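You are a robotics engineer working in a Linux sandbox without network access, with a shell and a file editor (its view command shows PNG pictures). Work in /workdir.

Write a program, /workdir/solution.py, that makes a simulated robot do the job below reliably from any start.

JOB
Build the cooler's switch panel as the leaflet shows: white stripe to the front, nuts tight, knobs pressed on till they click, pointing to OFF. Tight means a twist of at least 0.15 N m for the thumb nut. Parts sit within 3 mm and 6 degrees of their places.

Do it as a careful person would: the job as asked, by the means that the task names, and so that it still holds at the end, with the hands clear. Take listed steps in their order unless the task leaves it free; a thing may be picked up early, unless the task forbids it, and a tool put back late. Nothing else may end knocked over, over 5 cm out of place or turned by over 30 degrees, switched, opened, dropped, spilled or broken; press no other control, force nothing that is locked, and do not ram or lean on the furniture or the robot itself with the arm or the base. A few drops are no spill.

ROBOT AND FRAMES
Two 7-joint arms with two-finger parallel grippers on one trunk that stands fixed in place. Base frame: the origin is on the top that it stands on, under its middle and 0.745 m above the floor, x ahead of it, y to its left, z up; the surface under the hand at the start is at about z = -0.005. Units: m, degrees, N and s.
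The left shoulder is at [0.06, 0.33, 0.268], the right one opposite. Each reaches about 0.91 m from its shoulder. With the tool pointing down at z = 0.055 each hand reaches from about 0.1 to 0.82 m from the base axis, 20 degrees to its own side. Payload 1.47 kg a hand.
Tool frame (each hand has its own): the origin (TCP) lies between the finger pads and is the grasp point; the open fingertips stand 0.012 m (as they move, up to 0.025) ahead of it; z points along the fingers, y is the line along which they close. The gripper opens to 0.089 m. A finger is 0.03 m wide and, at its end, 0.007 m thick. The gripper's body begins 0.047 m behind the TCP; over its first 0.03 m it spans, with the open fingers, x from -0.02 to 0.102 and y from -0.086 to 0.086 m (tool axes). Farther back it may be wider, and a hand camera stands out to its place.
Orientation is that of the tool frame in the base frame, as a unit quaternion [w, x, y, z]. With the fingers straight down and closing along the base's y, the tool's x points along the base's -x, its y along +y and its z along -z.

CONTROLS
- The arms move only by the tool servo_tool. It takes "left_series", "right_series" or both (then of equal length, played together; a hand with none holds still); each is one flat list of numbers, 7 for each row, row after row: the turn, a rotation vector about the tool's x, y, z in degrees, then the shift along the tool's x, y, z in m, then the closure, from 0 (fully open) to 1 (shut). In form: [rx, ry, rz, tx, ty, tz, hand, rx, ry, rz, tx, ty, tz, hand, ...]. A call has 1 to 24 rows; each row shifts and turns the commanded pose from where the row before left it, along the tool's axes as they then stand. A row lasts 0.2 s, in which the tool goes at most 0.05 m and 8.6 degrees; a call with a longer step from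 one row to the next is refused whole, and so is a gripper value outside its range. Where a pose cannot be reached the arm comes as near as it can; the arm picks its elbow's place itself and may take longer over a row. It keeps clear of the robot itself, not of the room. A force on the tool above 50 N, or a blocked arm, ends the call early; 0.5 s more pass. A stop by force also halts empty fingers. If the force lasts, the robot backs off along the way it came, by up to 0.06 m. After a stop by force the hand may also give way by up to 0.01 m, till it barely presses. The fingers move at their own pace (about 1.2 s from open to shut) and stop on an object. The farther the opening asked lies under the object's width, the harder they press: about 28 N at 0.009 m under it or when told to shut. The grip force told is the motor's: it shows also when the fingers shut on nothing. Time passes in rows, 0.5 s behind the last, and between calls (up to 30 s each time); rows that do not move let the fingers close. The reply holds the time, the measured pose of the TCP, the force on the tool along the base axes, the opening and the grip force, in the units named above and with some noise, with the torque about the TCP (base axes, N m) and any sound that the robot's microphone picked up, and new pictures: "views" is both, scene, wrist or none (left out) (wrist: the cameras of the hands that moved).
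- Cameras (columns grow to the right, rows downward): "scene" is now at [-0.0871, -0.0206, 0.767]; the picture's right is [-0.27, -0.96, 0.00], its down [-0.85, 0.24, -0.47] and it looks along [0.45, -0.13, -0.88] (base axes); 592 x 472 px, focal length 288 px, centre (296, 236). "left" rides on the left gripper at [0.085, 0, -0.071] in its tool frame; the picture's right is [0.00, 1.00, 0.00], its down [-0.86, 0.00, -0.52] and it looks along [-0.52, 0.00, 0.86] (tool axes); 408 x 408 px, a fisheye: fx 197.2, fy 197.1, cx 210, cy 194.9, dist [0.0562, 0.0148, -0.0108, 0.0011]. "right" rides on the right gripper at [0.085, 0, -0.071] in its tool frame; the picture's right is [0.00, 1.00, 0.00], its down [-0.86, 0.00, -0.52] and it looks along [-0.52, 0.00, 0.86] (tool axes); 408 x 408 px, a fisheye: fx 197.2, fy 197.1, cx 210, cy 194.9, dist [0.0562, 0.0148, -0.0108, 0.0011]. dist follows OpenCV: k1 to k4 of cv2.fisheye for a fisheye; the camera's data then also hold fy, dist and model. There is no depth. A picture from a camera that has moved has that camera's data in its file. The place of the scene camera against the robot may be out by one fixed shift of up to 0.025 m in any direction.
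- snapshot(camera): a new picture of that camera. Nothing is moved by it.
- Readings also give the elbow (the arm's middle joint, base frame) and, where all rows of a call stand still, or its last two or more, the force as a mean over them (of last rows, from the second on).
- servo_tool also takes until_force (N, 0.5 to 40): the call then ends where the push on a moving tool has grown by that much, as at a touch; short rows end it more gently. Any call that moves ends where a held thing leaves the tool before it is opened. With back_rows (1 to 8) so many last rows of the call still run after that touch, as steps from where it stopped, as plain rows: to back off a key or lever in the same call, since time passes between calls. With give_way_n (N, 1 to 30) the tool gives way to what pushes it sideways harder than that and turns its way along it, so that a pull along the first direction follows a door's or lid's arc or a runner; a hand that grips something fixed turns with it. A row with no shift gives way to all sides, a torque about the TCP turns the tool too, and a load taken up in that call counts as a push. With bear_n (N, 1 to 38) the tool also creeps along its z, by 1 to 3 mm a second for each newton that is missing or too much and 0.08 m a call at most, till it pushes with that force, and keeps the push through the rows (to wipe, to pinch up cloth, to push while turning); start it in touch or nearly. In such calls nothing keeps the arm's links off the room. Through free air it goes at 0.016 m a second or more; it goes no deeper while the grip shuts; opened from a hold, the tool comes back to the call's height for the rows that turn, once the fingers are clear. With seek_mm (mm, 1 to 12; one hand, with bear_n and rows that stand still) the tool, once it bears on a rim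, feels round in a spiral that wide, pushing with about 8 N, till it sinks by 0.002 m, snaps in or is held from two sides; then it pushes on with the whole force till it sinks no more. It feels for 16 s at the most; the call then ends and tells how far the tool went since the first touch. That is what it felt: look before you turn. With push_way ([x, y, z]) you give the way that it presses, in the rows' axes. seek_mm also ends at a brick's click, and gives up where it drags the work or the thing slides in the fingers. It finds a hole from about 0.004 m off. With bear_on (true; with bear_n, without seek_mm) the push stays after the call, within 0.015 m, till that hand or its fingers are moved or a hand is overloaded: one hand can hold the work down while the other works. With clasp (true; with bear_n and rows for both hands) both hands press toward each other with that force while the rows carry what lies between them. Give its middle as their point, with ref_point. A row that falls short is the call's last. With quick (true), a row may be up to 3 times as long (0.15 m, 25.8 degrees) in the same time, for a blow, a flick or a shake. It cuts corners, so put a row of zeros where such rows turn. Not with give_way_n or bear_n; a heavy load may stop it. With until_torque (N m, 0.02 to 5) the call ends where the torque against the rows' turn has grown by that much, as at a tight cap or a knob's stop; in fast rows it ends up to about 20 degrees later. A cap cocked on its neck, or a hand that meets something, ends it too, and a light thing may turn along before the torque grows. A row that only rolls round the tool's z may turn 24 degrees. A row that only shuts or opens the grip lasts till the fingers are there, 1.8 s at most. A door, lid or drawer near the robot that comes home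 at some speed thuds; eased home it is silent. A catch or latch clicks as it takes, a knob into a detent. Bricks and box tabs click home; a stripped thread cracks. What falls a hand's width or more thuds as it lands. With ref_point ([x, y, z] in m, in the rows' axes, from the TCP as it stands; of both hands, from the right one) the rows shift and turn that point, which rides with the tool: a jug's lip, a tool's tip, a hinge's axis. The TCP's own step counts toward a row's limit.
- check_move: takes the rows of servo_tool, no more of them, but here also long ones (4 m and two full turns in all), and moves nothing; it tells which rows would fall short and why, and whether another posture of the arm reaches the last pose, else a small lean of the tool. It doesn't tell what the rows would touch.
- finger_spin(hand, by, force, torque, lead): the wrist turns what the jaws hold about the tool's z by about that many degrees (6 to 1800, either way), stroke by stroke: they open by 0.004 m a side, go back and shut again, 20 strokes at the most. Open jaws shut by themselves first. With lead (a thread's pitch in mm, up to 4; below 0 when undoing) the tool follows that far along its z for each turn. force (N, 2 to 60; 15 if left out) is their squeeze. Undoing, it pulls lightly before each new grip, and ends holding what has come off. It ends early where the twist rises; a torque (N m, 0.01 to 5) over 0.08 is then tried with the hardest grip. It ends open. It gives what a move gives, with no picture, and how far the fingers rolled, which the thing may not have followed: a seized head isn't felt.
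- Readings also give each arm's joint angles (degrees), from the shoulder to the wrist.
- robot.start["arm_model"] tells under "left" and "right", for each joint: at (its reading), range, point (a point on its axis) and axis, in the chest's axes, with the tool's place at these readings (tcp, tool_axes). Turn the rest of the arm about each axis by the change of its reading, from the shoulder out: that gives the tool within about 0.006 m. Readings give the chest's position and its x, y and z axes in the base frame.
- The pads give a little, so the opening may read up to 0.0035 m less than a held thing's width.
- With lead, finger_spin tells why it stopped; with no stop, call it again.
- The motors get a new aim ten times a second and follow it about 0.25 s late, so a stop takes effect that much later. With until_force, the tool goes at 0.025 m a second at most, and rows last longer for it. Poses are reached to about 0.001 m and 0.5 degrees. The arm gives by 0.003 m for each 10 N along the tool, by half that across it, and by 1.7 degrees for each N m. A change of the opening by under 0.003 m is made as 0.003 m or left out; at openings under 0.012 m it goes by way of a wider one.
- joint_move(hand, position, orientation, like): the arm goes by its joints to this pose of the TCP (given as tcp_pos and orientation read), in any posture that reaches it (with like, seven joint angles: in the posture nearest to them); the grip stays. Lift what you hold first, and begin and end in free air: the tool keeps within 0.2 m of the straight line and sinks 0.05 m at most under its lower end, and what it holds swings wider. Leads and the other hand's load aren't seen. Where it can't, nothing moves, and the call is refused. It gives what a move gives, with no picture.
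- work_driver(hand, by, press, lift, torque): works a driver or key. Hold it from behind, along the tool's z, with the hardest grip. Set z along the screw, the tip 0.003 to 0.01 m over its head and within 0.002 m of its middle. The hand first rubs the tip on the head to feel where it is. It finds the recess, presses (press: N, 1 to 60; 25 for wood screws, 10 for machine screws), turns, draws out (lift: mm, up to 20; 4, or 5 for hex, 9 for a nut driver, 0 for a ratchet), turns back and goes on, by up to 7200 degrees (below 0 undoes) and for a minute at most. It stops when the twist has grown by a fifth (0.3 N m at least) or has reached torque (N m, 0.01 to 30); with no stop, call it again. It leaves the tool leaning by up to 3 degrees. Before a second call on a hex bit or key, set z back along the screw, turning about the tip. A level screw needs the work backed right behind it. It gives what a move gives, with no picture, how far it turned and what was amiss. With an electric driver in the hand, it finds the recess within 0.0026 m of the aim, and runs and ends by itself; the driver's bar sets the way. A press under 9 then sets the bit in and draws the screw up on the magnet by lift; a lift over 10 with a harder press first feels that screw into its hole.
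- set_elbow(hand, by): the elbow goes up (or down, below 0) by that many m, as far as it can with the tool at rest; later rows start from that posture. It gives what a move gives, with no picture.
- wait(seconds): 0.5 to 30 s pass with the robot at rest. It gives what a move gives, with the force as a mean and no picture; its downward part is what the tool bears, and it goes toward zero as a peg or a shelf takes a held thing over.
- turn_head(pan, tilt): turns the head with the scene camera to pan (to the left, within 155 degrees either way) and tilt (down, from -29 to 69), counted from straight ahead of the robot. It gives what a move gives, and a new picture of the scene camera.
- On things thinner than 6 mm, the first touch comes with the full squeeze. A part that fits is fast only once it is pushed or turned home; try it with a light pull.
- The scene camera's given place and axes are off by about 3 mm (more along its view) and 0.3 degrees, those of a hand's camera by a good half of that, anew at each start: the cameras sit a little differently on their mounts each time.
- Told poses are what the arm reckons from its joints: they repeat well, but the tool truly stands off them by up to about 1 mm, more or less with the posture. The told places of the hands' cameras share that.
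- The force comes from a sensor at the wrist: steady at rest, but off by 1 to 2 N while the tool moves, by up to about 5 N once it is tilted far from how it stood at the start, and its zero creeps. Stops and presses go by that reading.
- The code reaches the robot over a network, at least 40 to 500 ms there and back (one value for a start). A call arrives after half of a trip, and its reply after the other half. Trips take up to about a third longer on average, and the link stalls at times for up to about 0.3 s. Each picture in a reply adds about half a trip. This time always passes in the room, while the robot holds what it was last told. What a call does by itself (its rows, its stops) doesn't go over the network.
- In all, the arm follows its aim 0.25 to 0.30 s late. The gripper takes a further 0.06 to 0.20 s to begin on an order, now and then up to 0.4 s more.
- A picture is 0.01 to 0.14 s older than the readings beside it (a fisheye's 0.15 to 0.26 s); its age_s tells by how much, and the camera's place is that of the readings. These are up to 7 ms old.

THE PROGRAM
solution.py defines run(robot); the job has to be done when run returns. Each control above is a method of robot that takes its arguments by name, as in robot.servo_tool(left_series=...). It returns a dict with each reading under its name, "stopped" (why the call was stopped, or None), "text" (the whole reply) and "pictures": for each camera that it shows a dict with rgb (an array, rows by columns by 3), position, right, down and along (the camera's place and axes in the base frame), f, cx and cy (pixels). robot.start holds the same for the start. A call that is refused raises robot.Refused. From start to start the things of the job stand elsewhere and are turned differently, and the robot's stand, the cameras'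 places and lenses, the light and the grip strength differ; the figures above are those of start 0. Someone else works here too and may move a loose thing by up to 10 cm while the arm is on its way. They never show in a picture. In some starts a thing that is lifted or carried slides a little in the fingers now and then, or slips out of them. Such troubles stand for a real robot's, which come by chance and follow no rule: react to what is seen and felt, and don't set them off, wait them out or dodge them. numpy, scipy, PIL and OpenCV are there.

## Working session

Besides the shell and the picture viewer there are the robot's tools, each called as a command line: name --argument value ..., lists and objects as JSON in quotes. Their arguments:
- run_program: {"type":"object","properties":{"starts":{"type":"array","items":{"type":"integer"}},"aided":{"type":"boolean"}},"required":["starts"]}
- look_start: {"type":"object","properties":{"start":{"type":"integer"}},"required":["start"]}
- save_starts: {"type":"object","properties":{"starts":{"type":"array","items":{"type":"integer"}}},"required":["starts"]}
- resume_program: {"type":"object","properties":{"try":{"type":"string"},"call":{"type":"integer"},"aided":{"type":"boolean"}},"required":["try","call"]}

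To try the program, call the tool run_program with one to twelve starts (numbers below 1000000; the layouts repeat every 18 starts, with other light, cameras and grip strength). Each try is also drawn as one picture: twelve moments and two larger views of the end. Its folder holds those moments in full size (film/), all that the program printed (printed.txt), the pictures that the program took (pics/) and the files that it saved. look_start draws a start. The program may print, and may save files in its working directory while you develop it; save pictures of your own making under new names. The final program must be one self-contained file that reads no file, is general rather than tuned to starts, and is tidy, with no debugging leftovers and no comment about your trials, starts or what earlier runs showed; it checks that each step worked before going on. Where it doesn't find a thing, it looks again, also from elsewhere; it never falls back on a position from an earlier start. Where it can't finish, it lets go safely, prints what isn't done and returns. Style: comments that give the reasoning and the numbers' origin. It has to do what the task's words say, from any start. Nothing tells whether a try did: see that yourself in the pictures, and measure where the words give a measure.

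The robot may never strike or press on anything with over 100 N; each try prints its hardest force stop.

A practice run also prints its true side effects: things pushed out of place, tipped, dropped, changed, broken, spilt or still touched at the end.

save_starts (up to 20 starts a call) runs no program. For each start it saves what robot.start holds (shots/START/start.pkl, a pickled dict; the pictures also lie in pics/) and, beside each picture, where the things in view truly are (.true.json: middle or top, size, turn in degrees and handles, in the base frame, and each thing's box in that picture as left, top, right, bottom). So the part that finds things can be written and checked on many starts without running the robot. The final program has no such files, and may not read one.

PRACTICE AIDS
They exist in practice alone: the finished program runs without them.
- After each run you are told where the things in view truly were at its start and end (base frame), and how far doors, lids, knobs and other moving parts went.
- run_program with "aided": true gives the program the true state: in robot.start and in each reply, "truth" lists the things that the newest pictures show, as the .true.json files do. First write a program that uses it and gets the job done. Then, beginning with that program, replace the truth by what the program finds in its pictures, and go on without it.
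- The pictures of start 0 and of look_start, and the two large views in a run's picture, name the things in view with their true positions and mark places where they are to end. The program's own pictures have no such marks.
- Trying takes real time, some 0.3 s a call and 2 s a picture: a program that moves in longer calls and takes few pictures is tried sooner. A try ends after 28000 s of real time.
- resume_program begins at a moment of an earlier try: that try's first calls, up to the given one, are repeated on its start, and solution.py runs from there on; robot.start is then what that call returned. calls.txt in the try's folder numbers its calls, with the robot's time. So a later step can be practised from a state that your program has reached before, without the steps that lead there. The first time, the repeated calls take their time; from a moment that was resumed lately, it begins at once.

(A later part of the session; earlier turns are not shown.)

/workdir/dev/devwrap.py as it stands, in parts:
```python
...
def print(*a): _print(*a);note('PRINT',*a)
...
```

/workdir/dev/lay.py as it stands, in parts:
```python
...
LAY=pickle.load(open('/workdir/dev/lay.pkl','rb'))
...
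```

run_program --starts '[22,35]' --aided true

```text
start 22: the program ran to its end; ended at 1050 s after 789 calls; force stops 0; side effects: none; picture: runs/018_start22/film.png
truly, at the start (base frame, m): blue switch middle [0.375, 0.337, 0.012], turned 176.0 degrees; black switch middle [0.381, 0.432, 0.012], turned 179.0 degrees; yellow switch middle [0.332, 0.25, 0.012], turned -176.0 degrees; capacitor middle [0.405, 0.283, 0.002], turned 161.0 degrees; pilot lamp middle [0.417, 0.187, 0.007], turned -109.0 degrees; fuse holder middle [0.513, 0.341, 0.008], turned 112.0 degrees; face plate middle [0.389, 0.01, 0.005], turned -75.0 degrees; thumb nut middle [0.388, -0.2, -0.001], turned -19.0 degrees; thumb nut middle [0.442, -0.202, -0.001], turned 37.0 degrees; pointer knob middle [0.209, -0.172, 0.001], turned -49.0 degrees; pointer knob middle [0.257, -0.271, 0.001], turned -110.0 degrees; pointer knob middle [0.263, -0.364, 0.001], turned -108.0 degrees; panel leaflet middle [0.615, 0.018, 0.125], turned -90.0 degrees; panel chassis middle [0.276, 0.023, 0.022], turned -89.0 degrees
truly, at the end (base frame, m): blue switch middle [0.375, 0.337, 0.012], turned 176.0 degrees; black switch middle [0.381, 0.432, 0.012], turned 179.0 degrees; yellow switch middle [0.332, 0.25, 0.012], turned -176.0 degrees; capacitor middle [0.405, 0.283, 0.002], turned 161.0 degrees; pilot lamp middle [0.417, 0.187, 0.007], turned -109.0 degrees; fuse holder middle [0.513, 0.341, 0.008], turned 112.0 degrees; face plate middle [0.389, 0.01, 0.005], turned -75.0 degrees; thumb nut middle [0.388, -0.2, -0.001], turned -19.0 degrees; thumb nut middle [0.442, -0.202, -0.001], turned 37.0 degrees; pointer knob middle [0.209, -0.172, 0.001], turned -49.0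 degrees; pointer knob middle [0.257, -0.271, 0.001], turned -110.0 degrees; pointer knob middle [0.263, -0.364, 0.001], turned -108.0 degrees

start 35: the program ran to its end; ended at 1310 s after 795 calls; force stops 0; side effects: none; picture: runs/018_start35/film.png
truly, at the start (base frame, m): blue switch middle [0.364, 0.236, 0.011], turned -55.0 degrees; black switch middle [0.264, 0.339, 0.011], turned 69.0 degrees; yellow switch middle [0.254, 0.208, 0.011], turned 148.0 degrees; capacitor middle [0.471, 0.096, 0.002], turned -48.0 degrees; pilot lamp middle [0.445, 0.149, 0.007], turned 180.0 degrees; fuse holder middle [0.313, 0.262, 0.007], turned -51.0 degrees; face plate middle [0.372, -0.002, 0.004], turned -93.0 degrees; thumb nut middle [0.457, -0.168, -0.002], turned -38.0 degrees; thumb nut middle [0.459, -0.248, -0.002], turned 111.0 degrees; pointer knob middle [0.218, -0.196, 0.0], turned -29.0 degrees; pointer knob middle [0.241, -0.29, 0.0], turned -111.0 degrees; pointer knob middle [0.395, -0.294, 0.0], turned 123.0 degrees; panel leaflet middle [0.611, 0.033, 0.124], turned -94.0 degrees; panel chassis middle [0.292, 0.013, 0.022], turned -95.0 degrees
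truly, at the end (base frame, m): blue switch middle [0.364, 0.236, 0.011], turned -55.0 degrees; black switch middle [0.264, 0.339, 0.011], turned 69.0 degrees; yellow switch middle [0.254, 0.208, 0.011], turned 148.0 degrees; capacitor middle [0.471, 0.096, 0.002], turned -48.0 degrees; pilot lamp middle [0.445, 0.149, 0.007], turned 180.0 degrees; fuse holder middle [0.313, 0.262, 0.007], turned -51.0 degrees; face plate middle [0.372, -0.002, 0.004], turned -93.0 degrees; thumb nut middle [0.457, -0.168, -0.002], turned -38.0 degrees; thumb nut middle [0.459, -0.248, -0.002], turned 111.0 degrees; pointer knob middle [0.218, -0.196, 0.0], turned -29.0 degrees; pointer knob middle [0.395, -0.294, 0.0], turned 123.0 degrees; panel chassis middle [0.292, 0.013, 0.022], turned -95.0 degrees; panel leaflet middle [0.611, 0.033, 0.124], turned -94.0 degrees
```

```bash
cd /workdir && for k in mast other own; do echo "== $k"; cat runs/018_*/notes.txt | grep -c " free $k"; cat runs/018_*/notes.txt | grep " G $k" | grep body | sed -E 's/.*body //; s/ +/ /g; s/ \[.*//; s/pillar/pl/; s/self /s/; s/betw /b/; s/([zpgr]) /\1/g' | sort -t'(' -k2 -n | tr '\n' ';' | cut -c1-3300; echo; done; cat runs/018_*/notes.txt | grep -E " G |REFUSAL" | grep -v body | cut -d' ' -f2-6 | sort | uniq -c | head
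```

```text
== mast
4
(-32 mast 33) s108 b182 z0.035 p15 g0.02 r0.154;(-32 mast 33) s87 b192 z0.035 p15 g0.02 r0.153;(-31 mast 31) s119 b148 z0.035 p27 g0.07 r0.106;(-28 mast 31) s137 b134 z0.035 p27 g0.07 r0.106;(-26 mast 33) s101 b188 z0.035 p15 g0.04 r0.088;(-25 mast 31) s117 b174 z0.035 p-15 g0.02 r0.084;(-25 mast 31) s67 b236 z0.035 p15 g0.02 r0.092;(-25 mast 31) s94 b198 z0.035 p15 g0.02 r0.082;(-25 mast 32) s107 b194 z0.035 p-15 g0.07 r0.087;(-25 mast 32) s92 b182 z0.035 p-15 g0.02 r0.097;(-24 mast 31) s58 b197 z0.035 p27 g0.02 r0.096;(-24 mast 33) s28 b274 z0.035 p15 g0.07 r0.102;(-23 mast 31) s104 b170 z0.035 p0 g0.02 r0.076;(-23 mast 31) s14 b275 z0.035 p0 g0.04 r0.083;(-23 mast 31) s62 b205 z0.035 p0 g0.02 r0.078;(-23 mast 31) s88 b222 z0.035 p0 g0.07 r0.074;(-23 mast 32) s108 b190 z0.035 p0 g0.02 r0.085;(-23 mast 32) s32 b206 z0.035 p0 g0.04 r0.086;(-23 mast 32) s82 b229 z0.035 p0 g0.04 r0.096;(-22 mast 31) s109 b144 z0.035 p0 g0.04 r0.101;(-22 mast 31) s94 b214 z0.035 p0 g0.07 r0.079;(-21 mast 31) s34 b181 z0.035 p0 g0.04 r0.084;(-21 mast 31) s47 b192 z0.035 p-15 g0.07 r0.087;(-21 mast 33) s28 b196 z0.035 p27 g0.02 r0.135;(-20 mast 31) s117 b175 z0.035 p0 g0.07 r0.084;(-20 mast 31) s43 b182 z0.035 p0 g0.07 r0.069;(-20 mast 32) s65 b261 z0.035 p15 g0.02 r0.097;(-20 mast 33) s126 b141 z0.035 p15 g0.02 r0.146;(-20 mast 68) s30 b188 z0.035 p0 g0.07 r0.114;(-19 mast 31) s127 b136 z0.035 p15 g0.07 r0.098;(-19 mast 31) s46 b168 z0.035 p15 g0.04 r0.105;(-19 mast 33) s79 b236 z0.035 p15 g0.04 r0.16;(-19 mast 67) s92 b195 z0.035 p-15 g0.04 r0.087;(-18 mast 67) s23 b249 z0.035 p15 g0.02 r0.078;(-18 mast 68) s120 b161 z0.035 p-15 g0.04 r0.086;(-18 mast 68) s74 b221 z0.035 p-15 g0.07 r0.102;(-17 pole 25) s61 b235 z0.115 p27 g0.07 r0.103;(-16 mast 32) s63 b229 z0.035 p0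 g0.02 r0.08;(-16 mast 67) s26 b223 z0.035 p0 g0.04 r0.104;(-15 mast 31) s45 b207 z0.035 p27 g0.04 r0.09;(-15 mast 31) s77 b204 z0.035 p27 g0.07 r0.121;(-15 mast 67) s93 b136 z0.035 p27 g0.07 r0.12;(-14 mast 33) s138 b153 z0.035 p15 g0.04 r0.121;(-14 mast 67) s110 b186 z0.035 p27 g0.07 r0.101;(-14 mast 67) s46 b213 z0.035 p27 g0.07 r0.106;(-14 mast 68) s114 b192 z0.035 p27 g0.07 r0.107;(-14 mast 68) s134 b146 z0.035 p-15 g0.07 r0.093;(-13 mast 33) s114 b153 z0.035 p27 g0.04 r0.165;(-13 mast 33) s58 b217 z0.035 p15 g0.07 r0.116;(-13 mast 34) s60 b190 z0.035 p27 g0.07 r0.105;(-13 mast 67) s115 b178 z0.035 p-15 g0.02 r0.093;(-13 mast 67) s12 b252 z0.035 p15 g0.04 r0.13;(-13 mast 67) s129 b159 z0.035 p-15 g0.04 r0.083;(-13 mast 67) s15 b255 z0.035 p0 g0.02 r0.097;(-13 mast 68) s108 b192 z0.035 p0 g0.02 r0.085;(-13 mast 68) s53 b278 z0.035 p27 g0.07 r0.104;(-13 mast 68) s96 b209 z0.035 p27 g0.07 r0.107;(-12 mast 33) s84 b190 z0.035 p15 g0.02 r0.091;(-12 mast 67) s157 b84 z0.035 p27 g0.04 r0.105;(-12 mast 68) s140 b114 z0.035 p-15 g0.02 r0.081;(-12 pole 25) s90 b238 z0.115 p15 g0.02 r0.107;(-11 pole 25) s81 b243 z0.035 p27 g0.07 r0.162;(-11 pole 25) s97 b236 z0.115 p27 g0.07 r0.127;(-10 mast 33) s122 b126 z0.035 p15 g0.07 r0.16;(-10 mast 68) s147 b105 z0.035 p15 g0.07 r0.104;(-10 mast 68) s56 b191 z0.035 p27 g0.04 r0.109;(-10 pole 33) s83 b205 z0.115 p15 g0.02 r0.094;(-9 mast 29) s63 b171 z0.035 p27 g0.02 r0.106;(-9 mast 30) s85 b181 z0.035 p-15 g0.04 r0.087;(-9 mast 33) s108 b163 z0.035 p27 g0.04 r0.146

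== other
0
(3 pl 37) s163 b47 z0.035 p27 g0.07 r0.103;(8 pl 47) s191 b52 z0.035 p15 g0.04 r0.104;(9 pl 33) s176 b8 z0.115 p-15 g0.04 r0.103;(9 pl 33) s202 b17 z0.115 p0 g0.04 r0.122;(9 pl 36) s160 b80 z0.035 p27 g0.07 r0.09;(9 pl 38) s170 b51 z0.035 p15 g0.02 r0.1;(9 pl 53) s197 b26 z0.035 p0 g0.04 r0.128;(11 pl 45) s173 b18 z0.035 p-15 g0.04 r0.112;(11 pl 53) s191 b36 z0.035 p0 g0.04 r0.145;(12 pl 33) s166 b72 z0.035 p0 g0.02 r0.171;(12 pl 33) s222 b23 z0.115 p15 g0.07 r0.175;(12 pl 46) s177 b52 z0.035 p-15 g0.04 r0.112;(13 pl 33) s171 b69 z0.035 p-15 g0.07 r0.148;(13 pl 33) s175 b67 z0.035 p0 g0.02 r0.174;(13 pl 33) s186 b49 z0.115 p15 g0.04 r0.193;(14 pl 33) s161 b75 z0.035 p0 g0.02 r0.175;(14 pl 33) s166 b67 z0.035 p0 g0.07 r0.168;(14 pl 37) s154 b19 z0.115 p27 g0.07 r0.102;(14 pl 37) s186 b17 z0.035 p0 g0.07 r0.118;(15 pl 33) s180 b28 z0.035 p15 g0.04 r0.195;(15 pl 33) s182 b42 z0.035 p0 g0.02 r0.147;(15 pl 33) s185 b70 z0.035 p-15 g0.04 r0.151;(15 pl 37) s179 b56 z0.035 p-15 g0.02 r0.14;(15 pl 37) s210 b44 z0.035 p-15 g0.02 r0.14;(15 pl 37) s231 b53 z0.035 p15 g0.04 r0.108;(15 pl 67) s201 b37 z0.115 p27 g0.04 r0.135;(15 pole 19) s188 b17 z0.035 p27 g0.07 r0.163;(16 pl 67) s196 b23 z0.115 p15 g0.02 r0.13;(17 pl 30) s215 b15 z0.035 p0 g0.02 r0.128;(17 pl 33) s228 b49 z0.115 p15 g0.04 r0.193;(17 pl 37) s231 b48 z0.035 p15 g0.04 r0.128;(17 pl 67) s230 b25 z0.115 p15 g0.04 r0.112;(17 pl 68) s191 b28 z0.115 p15 g0.04 r0.13;(18 pl 33) s213 b75 z0.035 p-15 g0.04 r0.154;(18 pl 33) s220 b39 z0.115 p15 g0.02 r0.191;(18 pl 38) s179 b30 z0.035 p0 g0.07 r0.131;(18 pl 54) s182 b71 z0.035 p-15 g0.04 r0.15;(18 pl 67) s161 b30 z0.115 p-15 g0.04 r0.117;(18 pl 67) s193 b13 z0.035 p15 g0.02 r0.132;(18 pl 67) s215 b27 z0.115 p-15 g0.02 r0.128;(18 pl 68) s187 b36 z0.115 p15 g0.04 r0.138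;(19 pl 33) s215 b70 z0.035 p-15 g0.07 r0.155;(19 pl 53) s184 b70 z0.035 p-15 g0.02 r0.149;(19 pl 67) s183 b36 z0.115 p-15 g0.02 r0.128;(19 pl 67) s187 b26 z0.115 p0 g0.04 r0.121;(19 pl 68) s183 b35 z0.035 p15 g0.04 r0.139;(19 pl 68) s186 b25 z0.035 p0 g0.02 r0.127;(20 pl 33) s186 b43 z0.035 p0 g0.07 r0.151;(20 pl 33) s234 b37 z0.115 p15 g0.02 r0.193;(20 pl 54) s213 b19 z0.035 p0 g0.02 r0.132;(20 pl 67) s160 b33 z0.115 p15 g0.04 r0.121;(20 pl 67) s179 b46 z0.115 p-15 g0.07 r0.148;(20 pl 67) s181 b46 z0.115 p15 g0.07 r0.148;(20 pl 67) s226 b41 z0.115 p-15 g0.07 r0.139;(20 pl 68) s164 b41 z0.115 p-15 g0.07 r0.144;(20 pl 68) s221 b34 z0.115 p0 g0.07 r0.144;(20 pl 68) s236 b36 z0.115 p0 g0.07 r0.147;(21 pl 33) s181 b27 z0.035 p15 g0.04 r0.193;(21 pl 33) s228 b69 z0.035 p0 g0.04 r0.182;(21 pl 68) s236 b37 z0.115 p0 g0.07 r0.148;(22 pl 53) s190 b23 z0.035 p15 g0.02 r0.144;(22 pl 68) s216 b12 z0.115 p0 g0.02 r0.122;(22 pl 68) s232 b9 z0.115 p0 g0.02 r0.121;(23 pl 33) s217 b74 z0.035 p-15 g0.04 r0.145;(23 pl 53) s157 b53 z0.035 p-15 g0.04 r0.128;(23 pl 53) s180 b30 z0.035 p0 g0.04 r0.128;(23 pl 68) s183 b19 z0.035 p0 g0.02 r0.128;(24 pl 67) s197 b56 z0.035 p27 g0.04 r0.144;(25 pl 67) s177 b45 z0.035 p15 g0.07 r0.153;(27 pl 37) s160 b48 z0.035 p15 g0.04 r0.132;(27 pl 67) s174 b48 z0.035 p-15 g0.07 r0.155;(27 pl 68) s184 b56 z0.035 p15 g0.04 r0.14;(27 pl 68) s224 b35 z0.115 p-15 g0.04 r0.146;(28 pl 67) s183 b34 z0.035 p0 g0.02 r0.139;(28 pl 68) s204 b25 z0.115 p27 g0.07 r0.157;(29 pl 68) s153 b46

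== own
11
(1 pl 38) s36 b403 z0.035 p27 g0.04 r0.097;(3 pl 38) s-29 b303 z0.035 p27 g0.07 r0.11;(3 pole 14) s-39 b244 z0.035 p27 g0.02 r0.109;(4 pl 51) s40 b408 z0.035 p27 g0.02 r0.1;(4 pl 54) s38 b384 z0.035 p27 g0.02 r0.1;(5 pl 51) s48 b388 z0.035 p27 g0.04 r0.109;(5 pl 52) s-15 b268 z0.035 p27 g0.04 r0.109;(5 pl 54) s42 b464 z0.035 p27 g0.02 r0.102;(6 pole 14) s-10 b282 z0.115 p15 g0.07 r0.111;(8 pl 33) s4 b277 z0.115 p-15 g0.02 r0.144;(8 pl 33) s4 b315 z0.115 p-15 g0.04 r0.144;(8 pl 52) s-17 b185 z0.035 p27 g0.04 r0.104;(9 pl 33) s5 b413 z0.115 p-15 g0.02 r0.144;(9 pl 38) s-21 b241 z0.035 p27 g0.02 r0.102;(10 pl 33) s6 b246 z0.115 p-15 g0.04 r0.145;(10 pl 33) s6 b294 z0.115 p-15 g0.04 r0.144;(10 pl 33) s7 b166 z0.115 p-15 g0.04 r0.145;(10 pl 33) s7 b423 z0.115 p-15 g0.04 r0.145;(10 pl 49) s-15 b210 z0.035 p27 g0.04 r0.117;(10 pl 51) s-17 b207 z0.035 p27 g0.07 r0.106;(10 pl 51) s48 b378 z0.035 p27 g0.07 r0.118;(10 pl 53) s48 b413 z0.035 p27 g0.07 r0.112;(10 pl 54) s-15 b182 z0.035 p27 g0.07 r0.101;(10 pole 14) s-41 b267 z0.035 p0 g0.04 r0.207;(11 pl 33) s-2 b333 z0.115 p-15 g0.07 r0.121;(11 pl 33) s7 b422 z0.115 p-15 g0.04 r0.131;(11 pl 45) s47 b415 z0.035 p27 g0.02 r0.108;(12 pl 33) s0 b286 z0.115 p-15 g0.07 r0.125;(12 pl 33) s14 b327 z0.035 p-15 g0.04 r0.146;(12 pl 33) s8 b182 z0.115 p-15 g0.04 r0.138;(12 pl 33) s8 b313 z0.115 p-15 g0.04 r0.147;(12 pole 14) s-16 b287 z0.115 p15 g0.04 r0.105;(13 pl 33) s10 b323 z0.115 p-15 g0.04 r0.136;(13 pl 33) s9 b338 z0.115 p-15 g0.04 r0.147;(14 pl 33) s10 b157 z0.115 p-15 g0.04 r0.141;(14 pl 33) s10 b280 z0.115 p-15 g0.07 r0.146;(14 pl 33) s10 b313 z0.115 p-15 g0.02 r0.145;(14 pl 38) s-8 b185 z0.035 p27 g0.04 r0.11;(14 pl 45) s47 b388 z0.035 p27 g0.04 r0.107;(15 pl 33) s11 b171 z0.115 p-15 g0.07 r0.147;(15 pl 33) s11 b273 z0.035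 p-15 g0.07 r0.147;(15 pl 33) s11 b337 z0.115 p-15 g0.07 r0.123;(15 pl 33) s11 b371 z0.115 p-15 g0.07 r0.135;(15 pl 33) s11 b372 z0.115 p-15 g0.04 r0.146;(15 pl 41) s48 b450 z0.035 p27 g0.02 r0.11;(16 pl 33) s12 b393 z0.115 p-15 g0.02 r0.127;(16 pl 33) s12 b416 z0.115 p-15 g0.04 r0.145;(16 pl 33) s14 b433 z0.115 p0 g0.04 r0.178;(16 pl 45) s48 b449 z0.035 p27 g0.04 r0.117;(17 pl 30) s-6 b302 z0.115 p15 g0.04 r0.101;(17 pl 33) s13 b278 z0.115 p-15 g0.04 r0.144;(17 pole 14) s-1 b259 z0.115 p0 g0.04 r0.177;(18 pl 30) s-11 b371 z0.115 p15 g0.07 r0.101;(18 pl 30) s-9 b311 z0.115 p15 g0.07 r0.102;(18 pl 33) s-2 b257 z0.115 p0 g0.02 r0.173;(18 pl 33) s16 b414 z0.115 p0 g0.04 r0.179;(18 pl 33) s16 b438 z0.115 p0 g0.04 r0.179;(18 pl 38) s42 b191 z0.115 p27 g0.07 r0.111;(18 pl 45) s0 b167 z0.035 p27 g0.07 r0.111;(18 pole 14) s-1 b269 z0.115 p0 g0.02 r0.177;(19 pl 30) s-12 b319 z0.115 p15 g0.02 r0.102;(19 pl 30) s13 b285 z0.115 p15 g0.02 r0.102;(19 pl 30) s14 b429 z0.115 p15 g0.02 r0.102;(19 pl 30) s15 b410 z0.115 p15 g0.04 r0.102;(19 pl 30) s15 b439 z0.115 p15 g0.07 r0.102;(19 pl 33) s-13 b180 z0.035 p-15 g0.04 r0.154;(19 pl 33) s-3 b330 z0.115 p0 g0.04 r0.174;(19 pl 33) s-4 b434 z0.115 p0 g0.02 r0.165;(19 pl 33) s17 b384 z0.115 p0 g0.04 r0.179;(19 pl 33) s17 b424 z0.115 p0 g0.07 r0.174;(19 pl 33) s17 b439 z0.115 p0 g0.04 r0.171;(19 pl 33) s21 b452 z0.035 p-15 g0.04 r0.154;(19 pl 38) s35 b371 z0.115 p27 g0.04 r0.103;(19 pl 68) s-19 b407 z0.115 p15 g0.02 r0.106;(20 pl 30) s-12 b273 z0.115 p15 g0.

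      2 G mast at the shoulder)
     79 G other et the other
     12 G own at the shoulder)
```

```bash
cd /workdir && cat runs/018_*/notes.txt | grep " G other" | grep "the other" | sed -E 's/.* \(([-0-9]+) .*betw ([-0-9]+).*/\2,\1/' | sort -n | tr '\n' ' '; echo; cat runs/018_*/notes.txt | grep " G own" | grep body | sed -E 's/.* \(([-0-9]+) .*self ([-0-9]+).* p ([-0-9]+).*/\2,\1,p\3/' | awk -F, '$2>26' | sort -n | tr '\n' ' ';echo; cat runs/018_*/notes.txt | grep " G mast" | grep body | sed -E 's/.* \(([-0-9]+) (\w+) .*self ([-0-9]+).* p ([-0-9]+).*/\1,\2,s\3/' | awk -F, '$1>-3' | sort -n | tr '\n' ' '; cd dev; python -c "
from lay import *
print([(k,fmt(T)) for k,T in LAY[13][-2:]])"
```

```text
-10,29 -7,27 -3,23 -2,21 -1,16 -1,19 -1,4 0,30 2,15 2,21 2,22 2,25 3,16 3,26 3,28 3,9 4,10 4,22 5,10 5,19 5,25 5,8 6,19 6,21 6,26 6,29 6,9 6,9 7,15 7,32 8,10 8,15 8,22 8,23 9,22 9,29 10,25 10,27 10,28 10,34 11,10 12,15 12,20 12,21 12,29 12,35 13,10 13,14 14,19 14,22 14,27 14,27 14,29 14,38 14,7 17,11 18,12 18,14 18,21 19,17 20,25 21,10 21,20 21,25 22,13 24,15 24,34 24,34 25,23 25,41 26,17 26,22 26,36 29,20 30,20 33,17 34,16 34,20 42,15 
-45,29,p0 -44,31,p0 -43,30,p0 -42,31,p0 -42,31,p0 -41,31,p0 -41,31,p0 -40,32,p0 -38,32,p0 -38,33,p0 17,56,p-15 17,56,p-15 17,57,p-15 18,56,p-15 19,57,p-15 19,65,p-15 35,27,p27 
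-2,mast,s109 -2,mast,s111 -2,mast,s114 -2,mast,s83 -2,mast,s85 -2,pole,s102 -2,pole,s105 -2,pole,s116 -2,pole,s117 -2,pole,s134 -1,mast,s106 -1,mast,s67 -1,pole,s85 -1,pole,s89 -1,pole,s91 0,mast,s102 0,mast,s79 0,mast,s84 0,pole,s103 0,pole,s123 0,pole,s59 2,pole,s40 2,pole,s85 3,pole,s100 3,pole,s140 6,pole,s101 6,pole,s46 8,pole,s149 8,pole,s155 [('new white rotor', '[1240.56  -21.35    4.  ] yaw 90.00 lean 0.00'), ('rotor rest', '[1240.56  -21.35    0.  ] yaw 0.00 lean 0.00')]
```

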